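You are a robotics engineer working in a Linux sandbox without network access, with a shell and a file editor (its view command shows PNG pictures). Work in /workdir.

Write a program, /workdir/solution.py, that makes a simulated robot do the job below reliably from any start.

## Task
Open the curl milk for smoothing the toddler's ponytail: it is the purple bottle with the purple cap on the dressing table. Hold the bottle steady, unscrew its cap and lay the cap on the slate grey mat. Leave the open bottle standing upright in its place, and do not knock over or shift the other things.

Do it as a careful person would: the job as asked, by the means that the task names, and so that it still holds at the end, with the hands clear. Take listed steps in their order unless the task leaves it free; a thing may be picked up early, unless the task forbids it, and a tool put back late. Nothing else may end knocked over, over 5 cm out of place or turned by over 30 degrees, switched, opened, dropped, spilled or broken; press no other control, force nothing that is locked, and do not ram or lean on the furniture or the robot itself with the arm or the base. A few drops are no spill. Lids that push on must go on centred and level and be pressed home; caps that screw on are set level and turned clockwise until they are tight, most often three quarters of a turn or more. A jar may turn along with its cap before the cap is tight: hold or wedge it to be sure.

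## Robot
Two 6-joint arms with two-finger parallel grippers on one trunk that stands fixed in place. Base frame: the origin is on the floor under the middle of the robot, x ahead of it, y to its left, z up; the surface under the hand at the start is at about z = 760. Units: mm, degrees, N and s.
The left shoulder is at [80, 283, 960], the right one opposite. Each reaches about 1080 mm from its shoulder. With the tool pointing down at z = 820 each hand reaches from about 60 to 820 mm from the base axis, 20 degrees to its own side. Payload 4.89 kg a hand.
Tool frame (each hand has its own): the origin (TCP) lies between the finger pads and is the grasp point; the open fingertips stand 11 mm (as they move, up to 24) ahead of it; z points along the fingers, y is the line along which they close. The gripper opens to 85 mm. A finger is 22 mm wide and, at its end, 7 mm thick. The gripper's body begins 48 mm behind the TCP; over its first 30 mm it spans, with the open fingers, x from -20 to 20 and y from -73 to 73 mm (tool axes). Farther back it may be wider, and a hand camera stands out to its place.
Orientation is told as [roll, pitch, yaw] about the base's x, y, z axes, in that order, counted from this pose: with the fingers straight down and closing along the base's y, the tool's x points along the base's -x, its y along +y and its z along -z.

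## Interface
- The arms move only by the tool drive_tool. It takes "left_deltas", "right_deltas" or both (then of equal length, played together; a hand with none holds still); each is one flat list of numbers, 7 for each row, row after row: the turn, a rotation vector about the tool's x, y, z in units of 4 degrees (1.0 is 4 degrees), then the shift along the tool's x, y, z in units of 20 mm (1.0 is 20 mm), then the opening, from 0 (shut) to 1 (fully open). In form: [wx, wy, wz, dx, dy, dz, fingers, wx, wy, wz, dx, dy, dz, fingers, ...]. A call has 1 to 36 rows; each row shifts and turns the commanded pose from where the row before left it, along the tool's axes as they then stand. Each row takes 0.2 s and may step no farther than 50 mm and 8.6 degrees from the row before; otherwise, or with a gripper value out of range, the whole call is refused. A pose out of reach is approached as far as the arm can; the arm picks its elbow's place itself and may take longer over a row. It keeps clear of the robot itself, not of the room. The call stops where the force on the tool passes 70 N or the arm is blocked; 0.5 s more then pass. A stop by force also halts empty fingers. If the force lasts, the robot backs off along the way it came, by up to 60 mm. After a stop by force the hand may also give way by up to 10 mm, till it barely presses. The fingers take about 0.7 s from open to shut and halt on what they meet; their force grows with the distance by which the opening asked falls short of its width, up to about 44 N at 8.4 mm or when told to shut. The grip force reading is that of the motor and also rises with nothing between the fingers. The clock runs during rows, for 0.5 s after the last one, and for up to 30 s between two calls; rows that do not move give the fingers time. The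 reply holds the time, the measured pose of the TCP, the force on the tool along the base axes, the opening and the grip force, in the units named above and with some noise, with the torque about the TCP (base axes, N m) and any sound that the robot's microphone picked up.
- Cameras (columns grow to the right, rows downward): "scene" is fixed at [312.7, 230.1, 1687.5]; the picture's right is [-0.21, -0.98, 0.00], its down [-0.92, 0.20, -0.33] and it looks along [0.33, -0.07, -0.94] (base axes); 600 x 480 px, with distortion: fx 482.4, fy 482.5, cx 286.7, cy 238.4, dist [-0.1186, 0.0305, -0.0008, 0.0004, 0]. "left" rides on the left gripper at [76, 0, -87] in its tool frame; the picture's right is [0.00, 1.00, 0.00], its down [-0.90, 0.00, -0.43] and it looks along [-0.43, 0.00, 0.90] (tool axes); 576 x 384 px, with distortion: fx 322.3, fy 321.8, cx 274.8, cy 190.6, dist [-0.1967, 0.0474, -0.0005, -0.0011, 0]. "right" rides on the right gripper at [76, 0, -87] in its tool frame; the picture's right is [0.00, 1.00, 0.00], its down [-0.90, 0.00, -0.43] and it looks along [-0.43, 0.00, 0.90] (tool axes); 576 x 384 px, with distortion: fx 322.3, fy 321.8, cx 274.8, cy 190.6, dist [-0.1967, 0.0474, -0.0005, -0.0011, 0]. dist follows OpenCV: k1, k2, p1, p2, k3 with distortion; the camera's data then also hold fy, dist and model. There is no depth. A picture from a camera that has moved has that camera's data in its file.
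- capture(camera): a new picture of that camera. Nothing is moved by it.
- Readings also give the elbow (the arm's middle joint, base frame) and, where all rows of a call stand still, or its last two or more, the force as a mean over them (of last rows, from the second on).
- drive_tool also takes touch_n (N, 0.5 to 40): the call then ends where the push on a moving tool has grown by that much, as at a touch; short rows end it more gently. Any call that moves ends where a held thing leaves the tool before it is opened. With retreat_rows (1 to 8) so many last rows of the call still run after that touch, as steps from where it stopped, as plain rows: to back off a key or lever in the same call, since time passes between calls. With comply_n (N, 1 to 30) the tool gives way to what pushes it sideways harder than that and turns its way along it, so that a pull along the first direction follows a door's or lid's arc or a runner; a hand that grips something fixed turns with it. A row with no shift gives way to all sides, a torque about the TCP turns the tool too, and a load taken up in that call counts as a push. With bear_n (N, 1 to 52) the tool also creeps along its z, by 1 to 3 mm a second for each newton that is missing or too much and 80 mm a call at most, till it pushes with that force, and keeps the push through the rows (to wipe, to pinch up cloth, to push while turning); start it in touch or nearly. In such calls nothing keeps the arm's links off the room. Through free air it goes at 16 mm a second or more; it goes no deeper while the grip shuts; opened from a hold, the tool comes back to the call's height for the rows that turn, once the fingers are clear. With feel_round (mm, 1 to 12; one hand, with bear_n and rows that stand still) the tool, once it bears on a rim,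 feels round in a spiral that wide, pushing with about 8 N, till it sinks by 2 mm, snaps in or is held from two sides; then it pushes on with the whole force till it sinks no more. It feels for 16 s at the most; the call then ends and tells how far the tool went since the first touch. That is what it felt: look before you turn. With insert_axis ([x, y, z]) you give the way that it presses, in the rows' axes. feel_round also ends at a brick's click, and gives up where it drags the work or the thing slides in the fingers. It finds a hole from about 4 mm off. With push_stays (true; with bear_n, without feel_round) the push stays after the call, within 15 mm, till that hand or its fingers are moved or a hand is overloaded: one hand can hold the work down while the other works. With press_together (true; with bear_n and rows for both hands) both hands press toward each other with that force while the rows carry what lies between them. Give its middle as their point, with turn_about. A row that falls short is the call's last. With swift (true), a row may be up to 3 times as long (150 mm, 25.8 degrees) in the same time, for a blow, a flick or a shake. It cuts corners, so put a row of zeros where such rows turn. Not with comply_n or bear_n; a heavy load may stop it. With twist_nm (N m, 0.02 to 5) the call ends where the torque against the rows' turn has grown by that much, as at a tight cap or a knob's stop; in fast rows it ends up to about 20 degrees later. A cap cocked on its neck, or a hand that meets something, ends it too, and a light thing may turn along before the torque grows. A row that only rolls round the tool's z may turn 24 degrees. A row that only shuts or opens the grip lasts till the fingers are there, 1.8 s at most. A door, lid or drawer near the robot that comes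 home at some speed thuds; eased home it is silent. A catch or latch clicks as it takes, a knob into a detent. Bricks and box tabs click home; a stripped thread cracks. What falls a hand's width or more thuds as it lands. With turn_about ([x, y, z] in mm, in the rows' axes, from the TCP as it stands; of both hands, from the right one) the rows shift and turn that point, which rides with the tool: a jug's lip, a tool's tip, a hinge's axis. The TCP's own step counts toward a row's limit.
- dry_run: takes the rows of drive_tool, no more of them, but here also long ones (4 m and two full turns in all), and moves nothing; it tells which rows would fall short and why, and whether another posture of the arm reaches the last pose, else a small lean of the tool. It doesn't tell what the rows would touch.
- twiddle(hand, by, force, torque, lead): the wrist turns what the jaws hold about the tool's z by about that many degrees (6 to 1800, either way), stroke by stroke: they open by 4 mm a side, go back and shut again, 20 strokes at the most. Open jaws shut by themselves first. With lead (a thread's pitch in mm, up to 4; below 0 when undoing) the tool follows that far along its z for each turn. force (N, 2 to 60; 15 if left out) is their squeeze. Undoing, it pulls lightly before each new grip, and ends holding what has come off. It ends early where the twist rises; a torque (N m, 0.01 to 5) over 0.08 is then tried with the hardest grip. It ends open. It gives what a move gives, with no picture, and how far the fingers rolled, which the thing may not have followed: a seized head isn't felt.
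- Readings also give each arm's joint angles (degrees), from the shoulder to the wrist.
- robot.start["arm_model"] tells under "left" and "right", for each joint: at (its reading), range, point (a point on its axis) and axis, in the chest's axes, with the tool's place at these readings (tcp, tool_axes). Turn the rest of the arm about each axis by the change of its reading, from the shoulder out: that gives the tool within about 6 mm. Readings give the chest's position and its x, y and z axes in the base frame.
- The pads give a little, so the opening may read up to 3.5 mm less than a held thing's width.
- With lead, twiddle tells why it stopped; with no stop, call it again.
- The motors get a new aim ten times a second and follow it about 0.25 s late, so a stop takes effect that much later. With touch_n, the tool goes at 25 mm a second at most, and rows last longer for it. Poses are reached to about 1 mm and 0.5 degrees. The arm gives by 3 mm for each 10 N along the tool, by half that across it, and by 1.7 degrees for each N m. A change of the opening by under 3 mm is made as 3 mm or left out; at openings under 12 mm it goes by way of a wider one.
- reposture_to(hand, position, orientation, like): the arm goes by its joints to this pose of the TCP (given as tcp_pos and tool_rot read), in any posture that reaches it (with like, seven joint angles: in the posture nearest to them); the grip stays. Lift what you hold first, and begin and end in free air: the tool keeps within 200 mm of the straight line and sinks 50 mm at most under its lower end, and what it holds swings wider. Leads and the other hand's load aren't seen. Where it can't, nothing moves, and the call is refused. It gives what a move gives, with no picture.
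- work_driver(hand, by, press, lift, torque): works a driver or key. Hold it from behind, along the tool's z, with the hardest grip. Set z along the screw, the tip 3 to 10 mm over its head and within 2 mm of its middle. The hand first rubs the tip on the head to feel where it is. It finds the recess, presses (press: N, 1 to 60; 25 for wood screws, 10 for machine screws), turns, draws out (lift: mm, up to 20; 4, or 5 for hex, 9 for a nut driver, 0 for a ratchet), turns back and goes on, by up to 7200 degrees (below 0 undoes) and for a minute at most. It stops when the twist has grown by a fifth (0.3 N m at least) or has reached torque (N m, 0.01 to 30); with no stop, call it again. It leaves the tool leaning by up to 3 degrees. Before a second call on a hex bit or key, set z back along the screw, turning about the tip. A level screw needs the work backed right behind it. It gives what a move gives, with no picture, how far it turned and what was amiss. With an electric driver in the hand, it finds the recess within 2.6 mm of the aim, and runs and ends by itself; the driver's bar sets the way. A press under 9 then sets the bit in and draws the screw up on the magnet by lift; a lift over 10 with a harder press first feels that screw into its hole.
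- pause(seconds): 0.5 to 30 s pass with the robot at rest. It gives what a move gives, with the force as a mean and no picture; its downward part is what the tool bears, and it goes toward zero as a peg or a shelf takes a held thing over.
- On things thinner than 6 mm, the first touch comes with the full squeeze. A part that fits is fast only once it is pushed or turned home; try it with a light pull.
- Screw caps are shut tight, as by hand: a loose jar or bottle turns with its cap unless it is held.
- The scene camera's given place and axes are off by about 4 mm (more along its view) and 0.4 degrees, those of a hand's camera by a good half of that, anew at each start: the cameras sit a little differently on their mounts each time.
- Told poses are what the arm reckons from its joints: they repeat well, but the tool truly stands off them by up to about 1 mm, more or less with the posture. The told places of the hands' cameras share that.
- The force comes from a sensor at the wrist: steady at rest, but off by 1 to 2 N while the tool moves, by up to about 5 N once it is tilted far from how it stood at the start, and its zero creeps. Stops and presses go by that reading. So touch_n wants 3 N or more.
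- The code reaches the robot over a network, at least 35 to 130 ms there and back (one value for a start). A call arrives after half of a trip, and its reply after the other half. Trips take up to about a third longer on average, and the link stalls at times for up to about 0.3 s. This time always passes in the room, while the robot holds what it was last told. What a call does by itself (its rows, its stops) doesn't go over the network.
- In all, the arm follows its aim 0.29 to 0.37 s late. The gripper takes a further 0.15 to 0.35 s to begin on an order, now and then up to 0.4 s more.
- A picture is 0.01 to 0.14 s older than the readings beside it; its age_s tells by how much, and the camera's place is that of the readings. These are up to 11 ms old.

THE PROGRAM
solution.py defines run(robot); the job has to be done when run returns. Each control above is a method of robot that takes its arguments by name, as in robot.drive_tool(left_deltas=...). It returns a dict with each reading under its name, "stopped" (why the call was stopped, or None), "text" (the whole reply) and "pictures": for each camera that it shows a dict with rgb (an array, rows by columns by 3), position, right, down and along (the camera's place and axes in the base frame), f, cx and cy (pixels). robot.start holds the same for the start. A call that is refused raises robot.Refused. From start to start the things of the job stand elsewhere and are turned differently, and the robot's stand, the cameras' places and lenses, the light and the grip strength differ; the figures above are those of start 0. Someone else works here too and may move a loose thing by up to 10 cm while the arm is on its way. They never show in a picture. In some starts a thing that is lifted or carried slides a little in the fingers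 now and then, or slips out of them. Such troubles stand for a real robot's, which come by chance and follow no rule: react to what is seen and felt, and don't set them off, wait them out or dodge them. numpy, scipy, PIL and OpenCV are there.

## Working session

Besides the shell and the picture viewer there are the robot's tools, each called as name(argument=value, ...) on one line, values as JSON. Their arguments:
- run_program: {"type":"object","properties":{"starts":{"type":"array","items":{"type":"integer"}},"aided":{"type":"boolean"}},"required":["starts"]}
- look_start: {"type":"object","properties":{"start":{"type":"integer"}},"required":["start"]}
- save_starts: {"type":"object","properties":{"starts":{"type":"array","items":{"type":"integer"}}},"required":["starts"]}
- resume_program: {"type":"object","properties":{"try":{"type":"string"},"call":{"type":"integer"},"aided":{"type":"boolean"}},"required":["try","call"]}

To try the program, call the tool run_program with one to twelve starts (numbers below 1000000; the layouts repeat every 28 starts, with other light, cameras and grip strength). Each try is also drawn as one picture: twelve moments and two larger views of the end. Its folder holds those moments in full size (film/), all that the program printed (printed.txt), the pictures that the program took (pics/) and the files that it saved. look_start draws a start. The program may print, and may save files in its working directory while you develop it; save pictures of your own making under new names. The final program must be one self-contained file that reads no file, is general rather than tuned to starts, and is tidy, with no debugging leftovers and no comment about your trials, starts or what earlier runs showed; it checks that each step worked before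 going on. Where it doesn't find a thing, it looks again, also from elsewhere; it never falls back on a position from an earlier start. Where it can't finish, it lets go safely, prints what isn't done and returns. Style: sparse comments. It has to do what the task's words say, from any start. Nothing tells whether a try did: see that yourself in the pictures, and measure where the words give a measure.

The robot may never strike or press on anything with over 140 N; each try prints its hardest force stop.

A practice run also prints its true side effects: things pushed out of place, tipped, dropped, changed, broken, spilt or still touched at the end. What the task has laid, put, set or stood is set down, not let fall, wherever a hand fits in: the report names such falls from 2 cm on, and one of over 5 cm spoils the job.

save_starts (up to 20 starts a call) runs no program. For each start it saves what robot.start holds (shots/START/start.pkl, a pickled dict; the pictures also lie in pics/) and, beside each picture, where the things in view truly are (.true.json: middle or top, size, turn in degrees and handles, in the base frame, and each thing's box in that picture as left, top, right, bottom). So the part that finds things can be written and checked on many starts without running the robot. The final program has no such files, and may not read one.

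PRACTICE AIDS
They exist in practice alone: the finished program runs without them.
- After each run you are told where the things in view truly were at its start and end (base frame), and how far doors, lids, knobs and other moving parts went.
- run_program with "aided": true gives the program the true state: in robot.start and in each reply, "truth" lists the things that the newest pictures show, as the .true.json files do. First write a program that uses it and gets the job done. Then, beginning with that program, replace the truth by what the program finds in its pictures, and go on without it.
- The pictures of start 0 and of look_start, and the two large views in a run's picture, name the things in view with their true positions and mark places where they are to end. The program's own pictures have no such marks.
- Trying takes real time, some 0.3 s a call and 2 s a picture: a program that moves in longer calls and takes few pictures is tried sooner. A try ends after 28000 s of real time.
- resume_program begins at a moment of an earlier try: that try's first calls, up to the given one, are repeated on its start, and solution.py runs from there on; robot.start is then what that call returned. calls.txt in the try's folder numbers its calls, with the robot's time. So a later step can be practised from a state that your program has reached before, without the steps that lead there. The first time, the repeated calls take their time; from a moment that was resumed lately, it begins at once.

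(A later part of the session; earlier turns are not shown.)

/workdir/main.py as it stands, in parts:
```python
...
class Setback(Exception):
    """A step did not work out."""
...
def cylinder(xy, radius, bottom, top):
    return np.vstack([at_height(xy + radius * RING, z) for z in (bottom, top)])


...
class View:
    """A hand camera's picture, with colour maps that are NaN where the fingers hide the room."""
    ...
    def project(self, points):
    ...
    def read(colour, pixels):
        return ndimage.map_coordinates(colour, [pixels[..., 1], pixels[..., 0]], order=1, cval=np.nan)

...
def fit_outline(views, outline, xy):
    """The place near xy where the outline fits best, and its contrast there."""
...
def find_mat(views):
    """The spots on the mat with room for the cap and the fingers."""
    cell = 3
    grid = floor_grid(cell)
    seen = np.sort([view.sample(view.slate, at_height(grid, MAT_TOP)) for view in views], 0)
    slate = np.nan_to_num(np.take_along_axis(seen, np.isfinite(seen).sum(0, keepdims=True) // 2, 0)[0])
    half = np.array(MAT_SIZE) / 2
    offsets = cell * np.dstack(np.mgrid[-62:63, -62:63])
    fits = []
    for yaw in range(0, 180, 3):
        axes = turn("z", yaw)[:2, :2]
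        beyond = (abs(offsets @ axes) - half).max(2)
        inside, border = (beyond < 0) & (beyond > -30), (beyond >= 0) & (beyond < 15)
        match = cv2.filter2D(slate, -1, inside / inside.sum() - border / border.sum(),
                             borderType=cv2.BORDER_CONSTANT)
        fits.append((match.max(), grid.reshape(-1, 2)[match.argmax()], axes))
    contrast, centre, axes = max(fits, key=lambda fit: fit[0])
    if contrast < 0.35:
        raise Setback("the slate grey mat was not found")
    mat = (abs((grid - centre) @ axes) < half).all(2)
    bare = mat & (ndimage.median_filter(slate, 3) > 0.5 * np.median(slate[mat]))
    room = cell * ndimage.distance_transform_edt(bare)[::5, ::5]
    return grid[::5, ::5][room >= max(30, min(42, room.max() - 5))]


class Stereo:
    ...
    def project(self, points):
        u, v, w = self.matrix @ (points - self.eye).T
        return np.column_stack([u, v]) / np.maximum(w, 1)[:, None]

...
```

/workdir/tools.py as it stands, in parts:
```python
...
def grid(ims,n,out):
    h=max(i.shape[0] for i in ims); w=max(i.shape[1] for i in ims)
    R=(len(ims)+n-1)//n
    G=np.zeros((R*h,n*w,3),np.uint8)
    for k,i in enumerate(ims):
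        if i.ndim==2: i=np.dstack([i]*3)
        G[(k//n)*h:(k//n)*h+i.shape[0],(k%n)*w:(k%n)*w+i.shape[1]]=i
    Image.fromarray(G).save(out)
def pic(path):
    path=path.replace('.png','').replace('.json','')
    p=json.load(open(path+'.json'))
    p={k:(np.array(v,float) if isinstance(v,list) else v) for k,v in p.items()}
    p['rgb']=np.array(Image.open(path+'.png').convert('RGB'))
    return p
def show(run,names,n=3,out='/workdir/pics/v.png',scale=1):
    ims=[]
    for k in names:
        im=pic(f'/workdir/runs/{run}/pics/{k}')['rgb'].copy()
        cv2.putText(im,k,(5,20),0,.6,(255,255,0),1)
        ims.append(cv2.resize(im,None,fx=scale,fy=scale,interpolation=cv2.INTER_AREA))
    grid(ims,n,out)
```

run_program(starts=[24,27,26,18,16,12], aided=true)

```text
start 24: the program ran to its end; ended at 351 s after 186 calls; force stops 0; side effects: none; picture: runs/011_start24/film.png
truly, at the start (base frame, mm): purple curl milk bottle middle [606.0, -220.0, 849.0], turned -38.0 degrees; slate grey heat mat top [509.0, 71.0, 765.0], turned -45.0 degrees; hair dryer switch middle [488.0, -27.0, 957.0], slid to -0.0 (shut 0.0, open 24.0); purple bottle cap middle [606.0, -220.0, 931.0], turned -38.0 degrees; dark red hair dryer middle [478.0, -36.0, 932.0], turned 55.0 degrees; black bottle cap middle [702.0, -24.0, 917.0], turned -80.0 degrees; brown bottle cap middle [707.0, -105.0, 953.0], turned -15.0 degrees; black hair slide middle [535.0, 85.0, 767.0], turned 50.0 degrees; silver bangle middle [575.0, 92.0, 767.0], turned -45.0 degrees; dark olive lotion bottle middle [702.0, -24.0, 844.0], turned -80.0 degrees; black bottle cap middle [783.0, -39.0, 889.0], turned 105.0 degrees; slate grey heat mat middle [548.0, 100.0, 762.0], turned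 -45.0 degrees; rose hair slide middle [576.0, 48.0, 767.0], turned 3.0 degrees; white bottle cap middle [848.0, 71.0, 913.0], turned -45.0 degrees; pine green shampoo bottle middle [707.0, -105.0, 861.0], turned -15.0 degrees; spiral dryer stand middle [452.0, -73.0, 839.0], turned -45.0 degrees
truly, at the end (base frame, mm): purple curl milk bottle middle [605.0, -220.0, 849.0], turned -38.0 degrees; slate grey heat mat top [509.0, 71.0, 765.0], turned -45.0 degrees; dark red hair dryer middle [478.0, -36.0, 932.0], turned 55.0 degrees; hair dryer switch middle [488.0, -27.0, 957.0], slid to -0.0 (shut 0.0, open 24.0)
truly, parts that move: hair dryer switch slides from 0 (shut) to 24 (open) mm: -0 at the start, -0 to -0 on the way, -0 at the end; spray can button slides from 0 (shut) to 3 (open) mm: -0 at the start, -0 to -0 on the way, -0 at the end
Setback: the cap is not in the left hand.

start 27: the program ran to its end; ended at 326 s after 169 calls; force stops 0; side effects: curl milk/cap tipped; picture: runs/011_start27/film.png
truly, at the start (base frame, mm): purple curl milk bottle middle [580.0, -201.0, 849.0], turned 119.0 degrees; slate grey heat mat top [474.0, 106.0, 765.0], turned -45.0 degrees; purple bottle cap middle [580.0, -201.0, 931.0], turned 119.0 degrees; hair dryer switch middle [453.0, 8.0, 957.0], slid to -0.0 (shut 0.0, open 24.0); dark red hair dryer middle [443.0, -1.0, 932.0], turned 55.0 degrees; brown bottle cap middle [671.0, -70.0, 953.0], turned -15.0 degrees; black bottle cap middle [667.0, 11.0, 917.0], turned -80.0 degrees; pine green shampoo bottle middle [671.0, -70.0, 861.0], turned -15.0 degrees; yellow jar lid middle [554.0, -64.0, 791.0], turned -15.0 degrees; spray can button middle [752.0, -87.0, 908.0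], slid to -0.0 (shut 0.0, open 3.0); pink tail comb middle [584.0, -135.0, 762.0], turned 5.0 degrees; yellow-lidded pomade jar middle [554.0, -64.0, 777.0], turned -15.0 degrees; spiral dryer stand middle [416.0, -37.0, 839.0], turned -45.0 degrees; pink silk peony middle [870.0, -219.0, 937.0], turned -18.0 degrees; grey balm cap middle [709.0, -61.0, 839.0], turned -15.0 degrees; black hair slide middle [499.0, 120.0, 767.0], turned 50.0 degrees
truly, at the end (base frame, mm): purple curl milk bottle middle [579.0, -201.0, 849.0], turned 119.0 degrees; slate grey heat mat top [474.0, 106.0, 765.0], turned -45.0 degrees; dark red hair dryer middle [443.0, -1.0, 932.0], turned 55.0 degrees; hair dryer switch middle [453.0, 8.0, 957.0], slid to -0.0 (shut 0.0, open 24.0); purple bottle cap middle [424.0, 131.0, 775.0], turned -157.0 degrees
truly, parts that move: hair dryer switch slides from 0 (shut) to 24 (open) mm: -0 at the start, -0 to -0 on the way, -0 at the end; spray can button slides from 0 (shut) to 3 (open) mm: -0 at the start, -0 to -0 on the way, -0 at the end; left little drawer slides from 0 (shut) to 52 (open) mm: 0 at the start, 0 to 0 on the way, 0 at the end
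Setback: the cap is not in the left hand.

start 26: the program ran to its end; ended at 363 s after 340 calls; force stops 0; side effects: curl milk/cap tipped; curl milk/cap on the floor; picture: runs/011_start26/film.png
truly, at the start (base frame, mm): purple curl milk bottle middle [629.0, -221.0, 849.0], turned -64.0 degrees; slate grey heat mat top [474.0, 106.0, 765.0], turned -45.0 degrees; hair dryer switch middle [453.0, 8.0, 957.0], slid to -0.0 (shut 0.0, open 24.0); purple bottle cap middle [629.0, -221.0, 931.0], turned -64.0 degrees; black bottle cap middle [667.0, 11.0, 917.0], turned -80.0 degrees; brown bottle cap middle [671.0, -70.0, 953.0], turned -15.0 degrees; dark red hair dryer middle [443.0, -1.0, 932.0], turned 55.0 degrees; black bottle cap middle [748.0, -4.0, 889.0], turned 105.0 degrees; pink silk peony middle [870.0, -219.0, 937.0], turned -18.0 degrees; dark olive lotion bottle middle [667.0, 11.0, 844.0], turned -80.0 degrees; tablet power button middle [768.0, -614.0, 951.0], slid to -0.0 (shut 0.0, open 1.0); pine green shampoo bottle middle [671.0, -70.0, 861.0], turned -15.0 degrees; white bottle cap middle [813.0, 106.0, 913.0], turned -45.0 degrees; black bottle cap middle [793.0, -23.0, 909.0], turned -115.0 degrees; spray can button middle [752.0, -87.0, 908.0], slid to -0.0 (shut 0.0, open 3.0); rose hair slide middle [540.0, 83.0, 767.0], turned 3.0 degrees
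truly, at the end (base frame, mm): purple curl milk bottle middle [634.0, -219.0, 849.0], turned -66.0 degrees; slate grey heat mat top [474.0, 106.0, 765.0], turned -45.0 degrees; dark red hair dryer middle [443.0, -1.0, 932.0], turned 55.0 degrees; hair dryer switch middle [453.0, 8.0, 957.0], slid to -0.0 (shut 0.0, open 24.0)
truly, parts that move: hair dryer switch slides from 0 (shut) to 24 (open) mm: -0 at the start, -0 to -0 on the way, -0 at the end; tablet power button slides from 0 (shut) to 1 (open) mm: -0 at the start, -0 to -0 on the way, -0 at the end; spray can button slides from 0 (shut) to 3 (open) mm: -0 at the start, -0 to -0 on the way, -0 at the end; left little drawer slides from 0 (shut) to 52 (open) mm: 0 at the start, 0 to 0 on the way, 0 at the end
Setback: the cap is not in the left hand.
Setback: the loose cap was not found.
Setback: the loose cap was not found.
Setback: the loose cap was not found.
Setback: the loose cap was not found.
Setback: the loose cap was not found.
Not done: the cap is not on the mat.

start 18: the program ran to its end; ended at 355 s after 177 calls; force stops 0; side effects: none; picture: runs/011_start18/film.png
truly, at the start (base frame, mm): purple curl milk bottle middle [727.0, 84.0, 849.0], turned -48.0 degrees; slate grey heat mat top [474.0, 106.0, 765.0], turned -45.0 degrees; brown bottle cap middle [671.0, -70.0, 953.0], turned -15.0 degrees; hair dryer switch middle [453.0, 8.0, 957.0], slid to -0.0 (shut 0.0, open 24.0); dark red hair dryer middle [443.0, -1.0, 932.0], turned 55.0 degrees; black bottle cap middle [667.0, 11.0, 917.0], turned -80.0 degrees; pine green shampoo bottle middle [671.0, -70.0, 861.0], turned -15.0 degrees; spray can button middle [752.0, -87.0, 908.0], slid to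 -0.0 (shut 0.0, open 3.0); yellow jar lid middle [554.0, -64.0, 791.0], turned -15.0 degrees; grey balm cap middle [709.0, -61.0, 839.0], turned -15.0 degrees; black bottle cap middle [748.0, -4.0, 889.0], turned 105.0 degrees; purple bottle cap middle [727.0, 84.0, 931.0], turned -48.0 degrees; dark olive lotion bottle middle [667.0, 11.0, 844.0], turned -80.0 degrees; yellow-lidded pomade jar middle [554.0, -64.0, 777.0], turned -15.0 degrees; black bottle cap middle [793.0, -22.0, 909.0], turned -115.0 degrees; spiral dryer stand middle [416.0, -37.0, 839.0], turned -45.0 degrees
truly, at the end (base frame, mm): purple curl milk bottle middle [729.0, 84.0, 849.0], turned -47.0 degrees; slate grey heat mat top [474.0, 106.0, 765.0], turned -45.0 degrees; dark red hair dryer middle [443.0, -1.0, 932.0], turned 55.0 degrees; hair dryer switch middle [453.0, 8.0, 957.0], slid to -0.0 (shut 0.0, open 24.0); purple bottle cap middle [483.0, 180.0, 775.0], turned 84.0 degrees
truly, parts that move: hair dryer switch slides from 0 (shut) to 24 (open) mm: -0 at the start, -0 to -0 on the way, -0 at the end; spray can button slides from 0 (shut) to 3 (open) mm: -0 at the start, -0 to -0 on the way, -0 at the end
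Setback: the cap is not in the right hand.

start 16: the program ran to its end; ended at 534 s after 340 calls; force stops 0; side effects: curl milk/cap tipped; picture: runs/011_start16/film.png
truly, at the start (base frame, mm): purple curl milk bottle middle [683.0, -153.0, 849.0], turned 62.0 degrees; slate grey heat mat top [509.0, 141.0, 765.0], turned -45.0 degrees; hair dryer switch middle [488.0, 43.0, 957.0], slid to -0.0 (shut 0.0, open 24.0); dark red hair dryer middle [478.0, 34.0, 932.0], turned 55.0 degrees; purple bottle cap middle [683.0, -153.0, 931.0], turned 62.0 degrees; black bottle cap middle [702.0, 46.0, 917.0], turned -80.0 degrees; brown bottle cap middle [707.0, -35.0, 953.0], turned -15.0 degrees; black hair slide middle [535.0, 155.0, 767.0], turned 50.0 degrees; silver bangle middle [575.0, 162.0, 767.0], turned -45.0 degrees; slate grey heat mat middle [548.0, 170.0, 762.0], turned -45.0 degrees; rose hair slide middle [576.0, 118.0, 767.0], turned 3.0 degrees; dark olive lotion bottle middle [702.0, 46.0, 844.0], turned -80.0 degrees; black bottle cap middle [783.0, 31.0, 889.0], turned 105.0 degrees; spiral dryer stand middle [452.0, -2.0, 839.0], turned -45.0 degrees; white bottle cap middle [849.0, 141.0, 913.0], turned -45.0 degrees; pine green shampoo bottle middle [707.0, -35.0, 861.0], turned -15.0 degrees
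truly, at the end (base frame, mm): purple curl milk bottle middle [686.0, -152.0, 849.0], turned 62.0 degrees; slate grey heat mat top [509.0, 141.0, 765.0], turned -45.0 degrees; hair dryer switch middle [488.0, 43.0, 957.0], slid to -0.0 (shut 0.0, open 24.0); dark red hair dryer middle [478.0, 34.0, 932.0], turned 55.0 degrees
truly, parts that move: hair dryer switch slides from 0 (shut) to 24 (open) mm: -0 at the start, -0 to -0 on the way, -0 at the end; spray can button slides from 0 (shut) to 3 (open) mm: -0 at the start, -0 to -0 on the way, -0 at the end; left little drawer slides from 0 (shut) to 52 (open) mm: 0 at the start, 0 to 0 on the way, 0 at the end; tablet power button slides from 0 (shut) to 1 (open) mm: -0 at the start, -0 to -0 on the way, -0 at the end
Setback: the cap is not in the left hand.
Setback: the loose cap is out of reach.
Setback: the loose cap is out of reach.
Setback: the loose cap is out of reach.
Setback: the loose cap is out of reach.
Setback: the loose cap is out of reach.
Not done: the cap is not on the mat.

start 12: the program ran to its end; ended at 315 s after 169 calls; force stops 0; side effects: curl milk/cap tipped; picture: runs/011_start12/film.png
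truly, at the start (base frame, mm): purple curl milk bottle middle [735.0, 147.0, 849.0], turned -34.0 degrees; slate grey heat mat top [474.0, 106.0, 765.0], turned -45.0 degrees; brown bottle cap middle [671.0, -70.0, 953.0], turned -15.0 degrees; hair dryer switch middle [453.0, 8.0, 957.0], slid to -0.0 (shut 0.0, open 24.0); dark red hair dryer middle [443.0, -1.0, 932.0], turned 55.0 degrees; black bottle cap middle [667.0, 11.0, 917.0], turned -80.0 degrees; pine green shampoo bottle middle [671.0, -70.0, 861.0], turned -15.0 degrees; spray can button middle [752.0, -87.0, 908.0], slid to -0.0 (shut 0.0, open 3.0); yellow jar lid middle [554.0, -64.0, 791.0], turned -15.0 degrees; black bottle cap middle [748.0, -4.0, 889.0], turned 105.0 degrees; dark olive lotion bottle middle [667.0, 11.0, 844.0], turned -80.0 degrees; yellow-lidded pomade jar middle [554.0, -64.0, 777.0], turned -15.0 degrees; black bottle cap middle [793.0, -22.0, 909.0], turned -115.0 degrees; spiral dryer stand middle [416.0, -37.0, 839.0], turned -45.0 degrees; black bottle cap middle [732.0, -48.0, 819.0], turned -15.0 degrees; pink tail comb middle [584.0, -135.0, 762.0], turned 5.0 degrees
truly, at the end (base frame, mm): purple curl milk bottle middle [736.0, 135.0, 849.0], turned -28.0 degrees; slate grey heat mat top [474.0, 106.0, 765.0], turned -45.0 degrees; dark red hair dryer middle [443.0, -1.0, 932.0], turned 55.0 degrees; hair dryer switch middle [453.0, 8.0, 957.0], slid to -0.0 (shut 0.0, open 24.0); purple bottle cap middle [418.0, 128.0, 781.0], turned 46.0 degrees
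truly, parts that move: hair dryer switch slides from 0 (shut) to 24 (open) mm: -0 at the start, -0 to -0 on the way, -0 at the end; spray can button slides from 0 (shut) to 3 (open) mm: -0 at the start, -0 to -0 on the way, -0 at the end
Setback: the cap is not in the right hand.
```

```bash
cd /workdir && grep -v survey runs/011_start12/log.txt | grep -v "^\* plan_" | sed 's/open_bottle\.//; s/stopped in row.*TOUCH/T/; s/  */ /g' | sed -n '3,30p;/FAULT/,+10p' | cut -c1-170; ls runs/011_start12/pics | grep left.png | tr '\n' ' '; grep "loose_cap" runs/011_start16/log.txt
```

```text
 7.2 withdraw.park.travel r 14 [ 379.6 -356.8 1150.5] err [-0.3 0.2 0.5] [-0. -0.1 0.2] F [0. 0.5 0.1] w 85.2 0.1 
* find_mat (25, array([479., 165.]))
* fit_outline bottle_outline 14 [730 150] [735.7 143. ] d=9.0 c=0.48
* CHOSEN left hold 49 (315, 33, 105) unscrew 14 (70, -16)
 73.3 _h.hold_bottle.travel l 19 [ 696.4 181.6 1030.2] err [-0.2 -0.5 -0.7] [-0.2 -0.1 0.2] F [ 1.6 2.5 -1. ] w 85.2 0.1 
* fit_outline body_outline 1 [735.7 143. ] [736.4 139.3] d=3.8 c=0.64
 76.1 _h.hold_bottle.approach.feel l 9 [696.6 182. 987. ] err [ 0. -0.1 -0.6] [ 0.2 0.2 -0.3] F [ 1.6 2.5 -1.3] w 85.2 0.0 
* fit_outline body_outline 1 [735.7 143. ] [737.7 138.3] d=5.1 c=0.74
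 78.8 _h.hold_bottle.approach.feel l 9 [696.8 182.3 944.1] err [ 0.2 0.2 -0.2] [-0.3 -0.2 0.1] F [ 1.7 2.9 -1.8] w 85.2 0.1 
* fit_outline body_outline 1 [735.7 143. ] [736.1 139.6] d=3.4 c=0.63
 81.6 _h.hold_bottle.approach.feel l 9 [696.8 182.1 901.1] err [ 0.2 -0. 0.2] [0.2 0.1 0.2] F [ 1.6 2.9 -1.4] w 85.2 0.1 
* fit_outline body_outline 1 [735.7 143. ] [737.7 138.3] d=5.1 c=0.62
 84.0 _h.hold_bottle.approach.feel l 7 [716.3 159.7 884.4] err [-0.1 0.1 -0.2] [0.2 0.1 0.2] F [ 2. 2.8 -1.8] w 85.2 0.0 
* fit_outline body_outline 1 [737.7 138.3] [739.4 136.9] d=2.2 c=0.55
 86.2 _h.hold_bottle.approach.feel l 6 [733.6 142.5 868. ] err [-0.5 0.6 -0.3] [-0.2 -0.1 -0.2] F [ 1.7 3.1 -1.8] w 85.2 0.0 
* fit_outline body_outline 1 [737.7 138.3] [738.1 138.6] d=0.5 c=0.57
 88.4 _h.hold_bottle.grip l 3 [733.6 142.5 868. ] err [0. 0. 0.] [0. 0. 0.] F [ 1.7 2.9 -1.7] w 60.5 0.1 
 90.3 _h.hold_bottle.grip l 3 [733.9 142. 868.4] err [ 0.3 -0.5 0.4] [-0. -0.1 0.1] F [ 1.6 3.5 -1.7] w 48.8 40.2 
 96.8 unscrew.travel r 28 [ 733.8 134.1 1004.2] err [ 1.6 -1.6 0.9] [ 0.1 -0.3 0.4] F [-0.5 -0.2 0.7] w 85.2 0.1 
 98.9 unscrew.grip r 3 [ 733.7 134.1 1004.3] err [-0.1 0. 0.1] [ 0. 0. -0.1] F [-0.4 -0.3 0.7] w 46.4 0.0 
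* fit_outline cap_outline 1 [737.7 138.3] [734.7 141.6] d=4.5 c=0.72
 100.0 unscrew.go r 1 [ 731.8 137. 1003. ] err [ 0.6 0.2 -0.3] [-0.1 0.3 -0.1] F [-0.2 -0.2 0.6] w 46.4 0.1 
 103.1 unscrew.approach.feel r 11 [731.5 137. 948.1] err [ 0.3 0.2 -0.2] [-0.1 0.2 -0.1] F [-0.3 -0.3 0.2] w 46.0 0.1 
 105.0 unscrew.grip r 3 [730.7 138.3 949. ] err [-0.8 1.3 0.9] [-0.1 -0.5 -0.2] F [-2. 2.6 1.5] w 31.6 40.8 
 109.1 unscrew r 16 [736.4 135.9 949.8] err [-2.5 1.1 0.7] [-0.4 -0.2 0.3] F [-2.7 4. 4.8] w 31.6 41.0 
 110.5 unscrew._l.lift_cap.feel r 14 [736.7 135.5 949.8] err [ -2.2 0.7 -13.3] [-0.5 -0.1 0.3] F [-0.4 1.8 0.9] w 31.6 40.7 T 
 111.5 unscrew._l.lift_cap.go r 1 [737. 135.6 949.8] err [0.3 0.1 0.7] [ 0. -0.1 -0. ] F [-2. 2.5 2.7] w 31.6 41.0 
 113.4 unscrew._l.lift_cap.grip r 3 [737.6 134.9 949. ] err [ 0.9 -0.6 -0.1] [ 0.5 0.1 -0. ] F [ 0. -0.5 0.3] w 46.4 0.0 
FAULT drop_side
 160.4 unscrew._l.go r 3 [ 771.7 100.2 1007. ] err [-1.2 0.1 0.7] [ 0. -0.1 0.2] F [-0.1 0.1 0.1] w 30.8 40.6 
 162.3 unscrew._l._drop.grip r 3 [ 771.8 100.2 1007. ] err [-1.1 0.1 0.7] [ 0. -0.1 0.2] F [ 0. -0.2 0.3] w 42.0 0.0 ['heard: thud']
 165.9 unscrew._l.grip r 3 [ 772. 100.2 1006.9] err [ 0.2 0. -0.1] [0. 0. 0.] F [ 0. -0.1 0.2] w 0.0 32.8 
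SETBACK the cap is not in the right hand
 172.0 withdraw.park.travel r 26 [ 379.5 -357. 1149.7] err [-0.4 0. -0.3] [ 0. -0.1 0. ] F [0.3 0.3 0.3] w 0.0 32.9 
 174.5 withdraw.grip r 3 [ 379.7 -357. 1149.5] err [-0.2 0. -0.5] [ 0.3 0. -0.1] F [ 0.3 0.3 -0.3] w 85.2 0.1 
 176.4 withdraw.park.back_out.grip l 3 [735.3 140. 869.5] err [-0.2 -0.1 1.1] [0. 0. 0.] F [ 1.6 3.1 -2.1] w 56.0 0.2 
 178.3 withdraw.park.back_out.grip l 3 [735.3 140. 869.5] err [0. 0. 0.] [0. 0. 0.] F [ 1.8 3. -2. ] w 78.0 0.1 
 180.7 withdraw.park.back_out.go l 8 [698. 177. 899.8] err [-0.6 -0.4 -1.1] [ 0. 0. -0.1] F [ 1.6 2.6 -1.8] w 78.0 0.1 
 186.4 withdraw.park.travel l 24 [ 380.5 357.3 1149.8] err [ 0.6 0.3 -0.2] [0. 0.3 0. ] F [-0.4 0.3 0.7] w 78.0 0.0 
000_left.png 005_left.png 008_left.png 012_left.png 015_left.png 018_left.png 022_left.png 025_left.png 028_left.png 032_left.png 035_left.png 038_left.png 042_left.png 045_left.png 048_left.png 052_left.png 057_left.png 059_left.png 062_left.png 064_left.png 067_left.png 069_left.png 123_left.png 126_left.png 129_left.png 132_left.png 136_left.png 139_left.png 142_left.png 145_left.png 148_left.png 151_left.png 155_left.png 158_left.png 161_left.png 164_left.png 167_left.png 174_left.png 181_left.png 192_left.png 193_left.png * fit_outline loose_cap_outline 9 [ 752 -110] [ 755.7 -117.7] d=8.5 c=0.32
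* fit_outline loose_cap_outline 13 [ 756 -118] [ 749.3 -116.6] d=6.8 c=0.26
* fit_outline loose_cap_outline 10 [ 756 -110] [ 752.  -117.7] d=8.7 c=0.28
* fit_outline loose_cap_outline 13 [ 756 -122] [ 749.3 -116.3] d=8.8 c=0.24
* fit_outline loose_cap_outline 11 [ 756 -110] [ 752.  -117.3] d=8.3 c=0.28
```

```bash
cd /workdir && python - <<'E'
from tools import *
import main as M
ims=[]
for k in ('018','025','035','038','048','136','145','151','161','064'):
    p=pic(f'runs/011_start12/pics/{k}_left'); v=M.View(p,85); c=np.array([735,147,830.]); u=v.project(c); r=int(322*85/np.linalg.norm(c-v.eye))
    im=cv2.resize(cv2.getRectSubPix(p['rgb'],(2*r,2*r),tuple(map(float,u))),(300,300),interpolation=cv2.INTER_CUBIC); cv2.putText(im,k,(3,15),0,.5,(255,255,0))
    for q in np.vstack([M.cylinder(c[:2],26,760,880),M.cylinder(c[:2],16,941,941)]):
        w=(v.project(q)-u)*150/r+149.5; cv2.circle(im,tuple(int(round(x)) for x in w),1,(0,255,0),-1)
    ims.append(im); print(k,M.fit_outline([v],M.View.bottle_outline,c[:2]))
grid(ims,5,'pics/v.png')
E
```

```text
018 (array([733.6, 142.7]), np.float64(0.502987373165968))
025 (array([735.3, 142. ]), np.float64(0.5313288246713034))
035 (array([737., 143.]), np.float64(0.5801987990834354))
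038 (array([736. , 142.7]), np.float64(0.558225975967035))
048 (array([736.7, 143.6]), np.float64(0.5717037666134718))
136 (array([731.9, 136.7]), np.float64(0.30961020865091465))
145 (array([734., 137.]), np.float64(0.3164736491877858))
151 (array([736.7, 136.6]), np.float64(0.5171156837826684))
161 (array([737., 136.]), np.float64(0.32182773497046496))
064 (array([737.3, 139. ]), np.float64(0.4783500857469512))
```

View /workdir/pics/v.png

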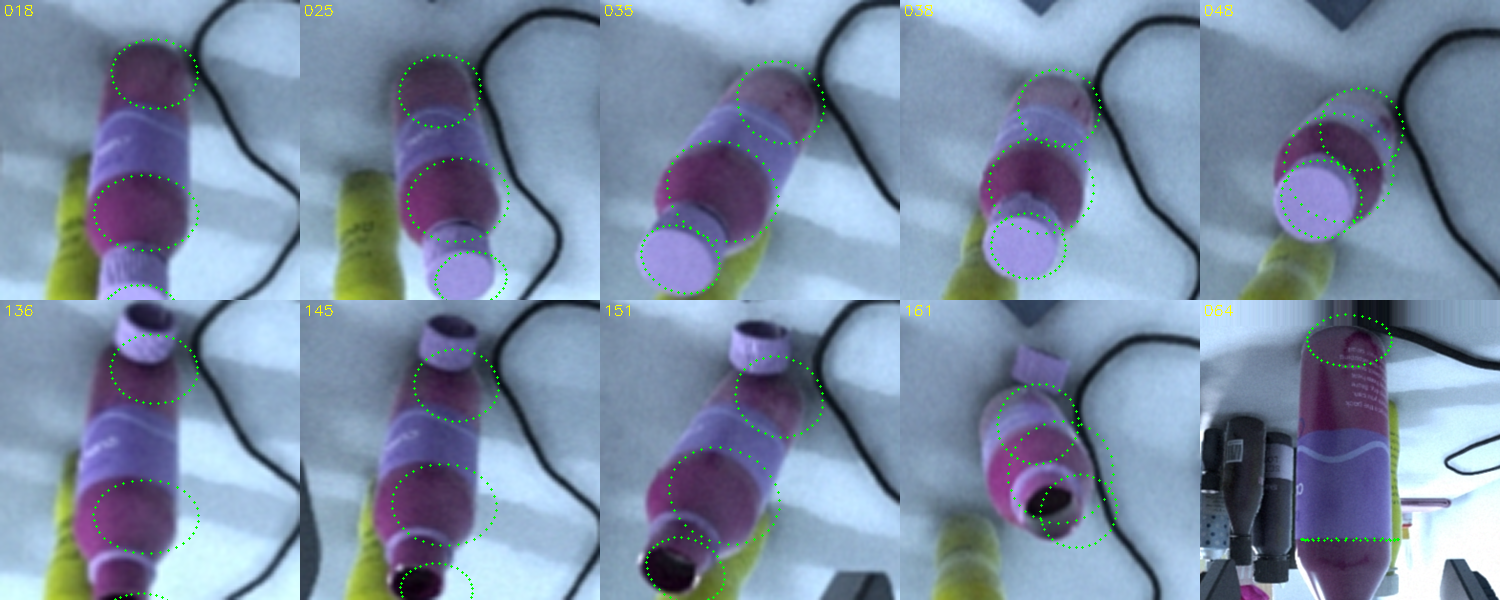

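```bash
cd /workdir && python - <<'E'
s=open('main.py').read()
def rep(a,b,n=1):
    global s
    assert s.count(a)==n,(a,s.count(a))
    s=s.replace(a,b)
rep('''    return grid[::5, ::5][room >= max(30, min(42, room.max() - 5))]
''','''    if room.max() < 30:
        raise Setback("no free spot was found on the mat")
    return grid[::5, ::5][room >= np.clip(room.max() - 5, 30, 42)]
''')
open('main.py','w').write(s)
E
sed -n '1,32p;672,920p' main.py; awk 'length>120' main.py; python -m pyflakes main.py 2>&1 | head
```

```text
"""Open the purple bottle: one hand holds it, the other unscrews the cap and lays it on the mat."""
from collections import namedtuple
from itertools import product

import cv2
import numpy as np
from scipy import ndimage
from scipy.spatial.distance import cdist
from scipy.spatial.transform import Rotation

TABLE = 760.0
BOTTLE_RADIUS, BOTTLE_HEIGHT = 26.0, 181.0
CAP_RADIUS, CAP_HEIGHT, COLLAR_HEIGHT, THREAD_PITCH = 16.0, 20.0, 6.0, 3.0
BOTTLE_PROFILE = ((122, BOTTLE_RADIUS), (136, 23), (153, 14), (162, CAP_RADIUS))
MAT_SIZE, MAT_THICKNESS = (240.0, 210.0), 5.0
CAP_TOP = TABLE + BOTTLE_HEIGHT
LOOSE_TOP = CAP_TOP + THREAD_PITCH
MAT_TOP = TABLE + MAT_THICKNESS

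SURVEY_HEIGHT = TABLE + 390
TRAVEL_HEIGHT = TABLE + 350
SURVEY_SHIFTS = (0, -25, 20, -45, 10, -12)
OPEN, BOTTLE_OPENING, PICK_OPENING, CAP_OPENING = 85.0, 78.0, 56.0, 46.0
BOTTLE_WIDTHS, CAP_WIDTHS, LOOSE_CAP_WIDTHS = (42, 58), (27, 38), (15, 40)
STROKE, MAX_STROKES, CAP_LIFT, LIGHT_PULL = 90.0, 16, 55.0, 4
LEANS = (0, 8, -8, 16, -16, 24, -24)

UP = np.array([0.0, 0.0, 1.0])
TOOL_DOWN = np.diag([-1.0, 1.0, -1.0])
RING = np.array([[np.cos(a), np.sin(a)] for a in np.radians(np.arange(0, 360, 10))])

Pose = namedtuple("Pose", "p R")
        self.move({hand: line(hand.aim, hand.arm.rest()) for hand in self.hands})
        return views


class Job:
    """The steps of the task. After a setback, work() takes up from the state that things are in."""

    def __init__(self, robot):
        self.body = Body(robot)
        self.room = self.bottle = self.spots = None
        self.least_contrast = 0.2
        self.lean = 0
        self.unscrewed = self.cap_laid = False

    def work(self, shift):
        carrier = self.body.withdraw()
        left, right = self.body.survey(shift)
        self.spots = find_mat(left + right)
        if carrier:
            self.map_room(left, right, self.bottle, BOTTLE_RADIUS, CAP_TOP)
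            self.lay_cap(carrier)
        elif self.unscrewed and not is_capped(left + right, self.bottle):
            cap = find_loose_cap(left + right, self.bottle)
            self.map_room(left, right, cap, CAP_RADIUS, MAT_TOP + 2 * CAP_RADIUS)
            self.lay_cap(self.pick_up(cap))
        else:
            self.bottle = find_bottle(left + right)
            self.map_room(left, right, self.bottle, BOTTLE_RADIUS, CAP_TOP)
            self.open_bottle(*self.share_work())
        self.body.withdraw()

    def open_bottle(self, holder, turner, hold, unscrew, lay):
        self.hold_bottle(holder, *hold.choice[1:])
        self.unscrew(turner, *unscrew.choice[1:])
        if self.way_to_mat(turner, self.lean).score > lay.score - 3:
            self.lay_cap(turner)
            self.release_bottle(holder)
        else:
            # The holding arm narrows the way to the mat, so it leaves first.
            self.body.stand_by(turner)
            self.release_bottle(holder)
            self.body.park(holder)
            self.lay_cap(turner)

    def map_room(self, left, right, xy, radius, top):
        """Map everything but the thing that is to be gripped."""
        ignored = cylinder(xy, radius + 15, TABLE, top)
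        self.room = Room(np.vstack([point_cloud(left, ignored), point_cloud(right, ignored)]),
                         [hand.arm.base for hand in self.body.hands])

    def in_the_way(self, hand):
        return np.vstack([self.body.other(hand).balls(), bottle_balls(self.bottle)])

    def way_to_mat(self, hand, lean):
        return plan_lay(hand.arm, self.spots, lean, self.room, self.in_the_way(hand))

    def share_work(self):
        """Which hand holds the bottle and how, such that the other can unscrew the cap and lay it down."""
        options = []
        for holder, turner in (self.body.hands, self.body.hands[::-1]):
            hold = plan_hold(holder.arm, self.bottle, self.room, turner.balls())
            if not hold.choice:
                continue
            holding = holder.arm.balls(hold_stations(*hold.choice)[-1:], 2 * BOTTLE_RADIUS)[0]
            for lean in LEANS:
                unscrew = plan_unscrew(turner.arm, self.bottle, lean, self.room, holding)
                lay = self.way_to_mat(turner, lean) if unscrew.choice else NO_PLAN
                if lay.choice:
                    options.append((joint_score(hold, unscrew, lay), holder, turner, hold, unscrew, lay))
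        if not options:
            raise Setback("there is no clear way to work on the bottle")
        return max(options, key=lambda option: option[0])[1:]

    def expect(self, contrast, what):
        if contrast < self.least_contrast:
            # Glare can spoil a close look, so each fresh survey is trusted over it a little more.
            self.least_contrast *= 0.7
            raise Setback(f"{what} is not where it was expected")

    def sight(self, hand, outline, expected, what, within=np.inf):
        xy, contrast = fit_outline([hand.look()], outline, expected)
        self.expect(contrast if np.linalg.norm(xy - expected) < within else 0, what)
        return xy

    def sight_mat(self, hand, xy):
        self.expect(hand.look().bare_mat(xy) / 2, "the mat")

    def hold_bottle(self, hand, *approach):
        above, before, _ = hold_stations(self.bottle, *approach)
        self.body.travel(hand, above, self.room)
        for pose in line(above, before, 50):
            self.sight(hand, View.body_outline, self.bottle, "the bottle")
            hand.approach(pose, "the bottle")
        self.bottle = self.sight(hand, View.body_outline, self.bottle, "the bottle", 12)
        _, before, grip = hold_stations(self.bottle, *approach)
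        hand.way_out = before.p
        for pose in line(before, grip, 35):
            hand.approach(pose, "the bottle")
            self.sight(hand, View.body_outline, self.bottle, "the bottle", 10)
        hand.grip(2 * BOTTLE_RADIUS + 8)
        hand.grip(0)
        hand.confirm(BOTTLE_WIDTHS, "the bottle")

    def unscrew(self, hand, yaw, lean):
        self.lean = lean
        self.body.travel(hand, unscrew_stations(self.bottle, yaw, lean)[0], self.room)
        hand.grip(CAP_OPENING)
        seen = self.sight(hand, View.cap_outline, self.bottle, "the cap")
        axis = self.bottle + np.clip((seen - self.bottle) / 3, -2, 2)
        top = LOOSE_TOP if self.unscrewed else CAP_TOP
        above = unscrew_stations(axis, yaw, lean)[0]
        hand.go(above)
        hand.way_out = above.p
        hand.approach(stroke(axis, top, yaw, lean)[0], "the cap")
        # A cap that has dropped back on the neck may need no turning.
        if self.unscrewed:
            hand.grip(0)
            if self.lift_cap(hand, LIGHT_PULL):
                return
        for count in range(MAX_STROKES):
            free = hand.reading("force")
            hand.grip(0)
            hand.confirm(CAP_WIDTHS, "the cap")
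            self.body.other(hand).confirm(BOTTLE_WIDTHS, "the bottle")
            axis = axis + hand.off_centre(hand.reading("force") - free)
            rise = min(THREAD_PITCH * STROKE / 360, LOOSE_TOP - top)
            hand.follow(stroke(axis, top, yaw, lean, rise))
            top += rise
            loaded = hand.reading("force")
            if self.lift_cap(hand, max(LIGHT_PULL, count)):
                return
            axis = axis + hand.off_centre(loaded - hand.reading("force"))
            hand.follow(stroke(axis, top, yaw, lean)[::-1])
        raise Setback("the cap does not come off")

    def lift_cap(self, hand, pull):
        """Take the cap off if a light pull does it; else open the fingers round it again."""
        seated = hand.aim
        if hand.feel(shifted(seated, 14 * UP), 1, pull) and hand.holds(CAP_WIDTHS):
            hand.go(Pose(at_height(hand.aim.p[:2], seated.p[2]), hand.aim.R), 3)
            hand.grip(CAP_OPENING)
            return False
        self.unscrewed, hand.way_out = True, None
        hand.go(shifted(seated, CAP_LIFT * UP), 8)
        hand.confirm(LOOSE_CAP_WIDTHS, "the cap")
        return True

    def pick_up(self, cap):
        """Take up a cap that lies loose, with whichever hand has more room; returns that hand."""
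        options = []
        for hand, lean in product(self.body.hands, LEANS):
            pick = plan_pick(hand.arm, cap, lean, self.room, self.in_the_way(hand))
            lay = self.way_to_mat(hand, lean) if pick.choice else NO_PLAN
            if lay.choice:
                options.append((joint_score(pick, lay), hand, lean, pick))
        if not options:
            raise Setback("the loose cap is out of reach")
        _, hand, self.lean, pick = max(options, key=lambda option: option[0])
        hand.grip(PICK_OPENING)
        near = lay_stations(*pick.choice)[2]
        self.body.travel(hand, shifted(near, 150 * UP), self.room)
        hand.approach(shifted(near, 40 * UP), "the loose cap")
        cap = self.sight(hand, View.loose_cap_outline, cap, "the loose cap")
        near, grip = lay_stations(cap, *pick.choice[1:])[2:]
        hand.approach(near, "the loose cap")
        hand.way_out = near.p
        if hand.feel(grip, 2, 4):
            hand.go(shifted(hand.aim, 5 * UP))
        hand.grip(0)
        hand.confirm(LOOSE_CAP_WIDTHS, "the cap")
        hand.way_out = None
        hand.go(near, 8)
        return hand

    def set_down(self, hand, grip):
        """Lower the carried cap from just above until it bears, and let go."""
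        near = hand.aim
        touched = hand.feel(shifted(grip, -12 * UP), 1.5, 4.5)
        hand.confirm(LOOSE_CAP_WIDTHS, "the cap")
        if not touched or hand.aim.p[2] > grip.p[2] + 16:
            raise Setback("the cap could not be set down")
        hand.way_out = near.p
        hand.back_out()

    def lay_cap(self, hand):
        lay = self.way_to_mat(hand, self.lean)
        if not lay.choice:
            raise Setback("there is no clear way down to the mat")
        spot = lay.choice[0]
        lookout, above, near, grip = lay_stations(*lay.choice)
        self.body.travel(hand, lookout, self.room, 20)
        hand.confirm(LOOSE_CAP_WIDTHS, "the cap")
        self.sight_mat(hand, spot)
        hand.go(above)
        hand.approach(near, "the mat")
        self.set_down(hand, grip)
        hand.follow(through([near, above, lookout], 25))
        self.sight_mat(hand, self.sight(hand, View.loose_cap_outline, spot, "the cap", 16))
        self.cap_laid = True

    def release_bottle(self, hand):
        hand.back_out()
        _, contrast = fit_outline([hand.look()], View.body_outline, self.bottle)
        if contrast < self.least_contrast:
            print("Not done: the open bottle is not seen standing in its place.")

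    def give_up(self):
        """Clear both hands; a cap that is still being carried is rested on the bottle again."""
        hand = self.body.withdraw()
        if hand:
            plan = plan_unscrew(hand.arm, self.bottle, self.lean, self.room, self.body.other(hand).balls())
            if not plan.choice:
                raise Setback("there is no clear way back to the bottle")
            grip = cap_grip(self.bottle, LOOSE_TOP, *plan.choice[1:])
            self.body.travel(hand, shifted(grip, 35 * UP), self.room, 20)
            self.set_down(hand, grip)
            self.body.withdraw()


def run(robot):
    job = Job(robot)
    for shift in SURVEY_SHIFTS:
        try:
            job.work(shift)
            return
        except (Setback, robot.Refused) as trouble:
            print(f"Setback: {trouble}.")
        if job.cap_laid:
            break
    try:
        job.give_up()
    except (Setback, robot.Refused) as trouble:
        print(f"Not done: the hands are not clear, as {trouble}.")
    if not job.cap_laid:
        print("Not done: the cap is not on the mat." if job.unscrewed else "Not done: the bottle is not open.")
python3.13: No module named pyflakes
```

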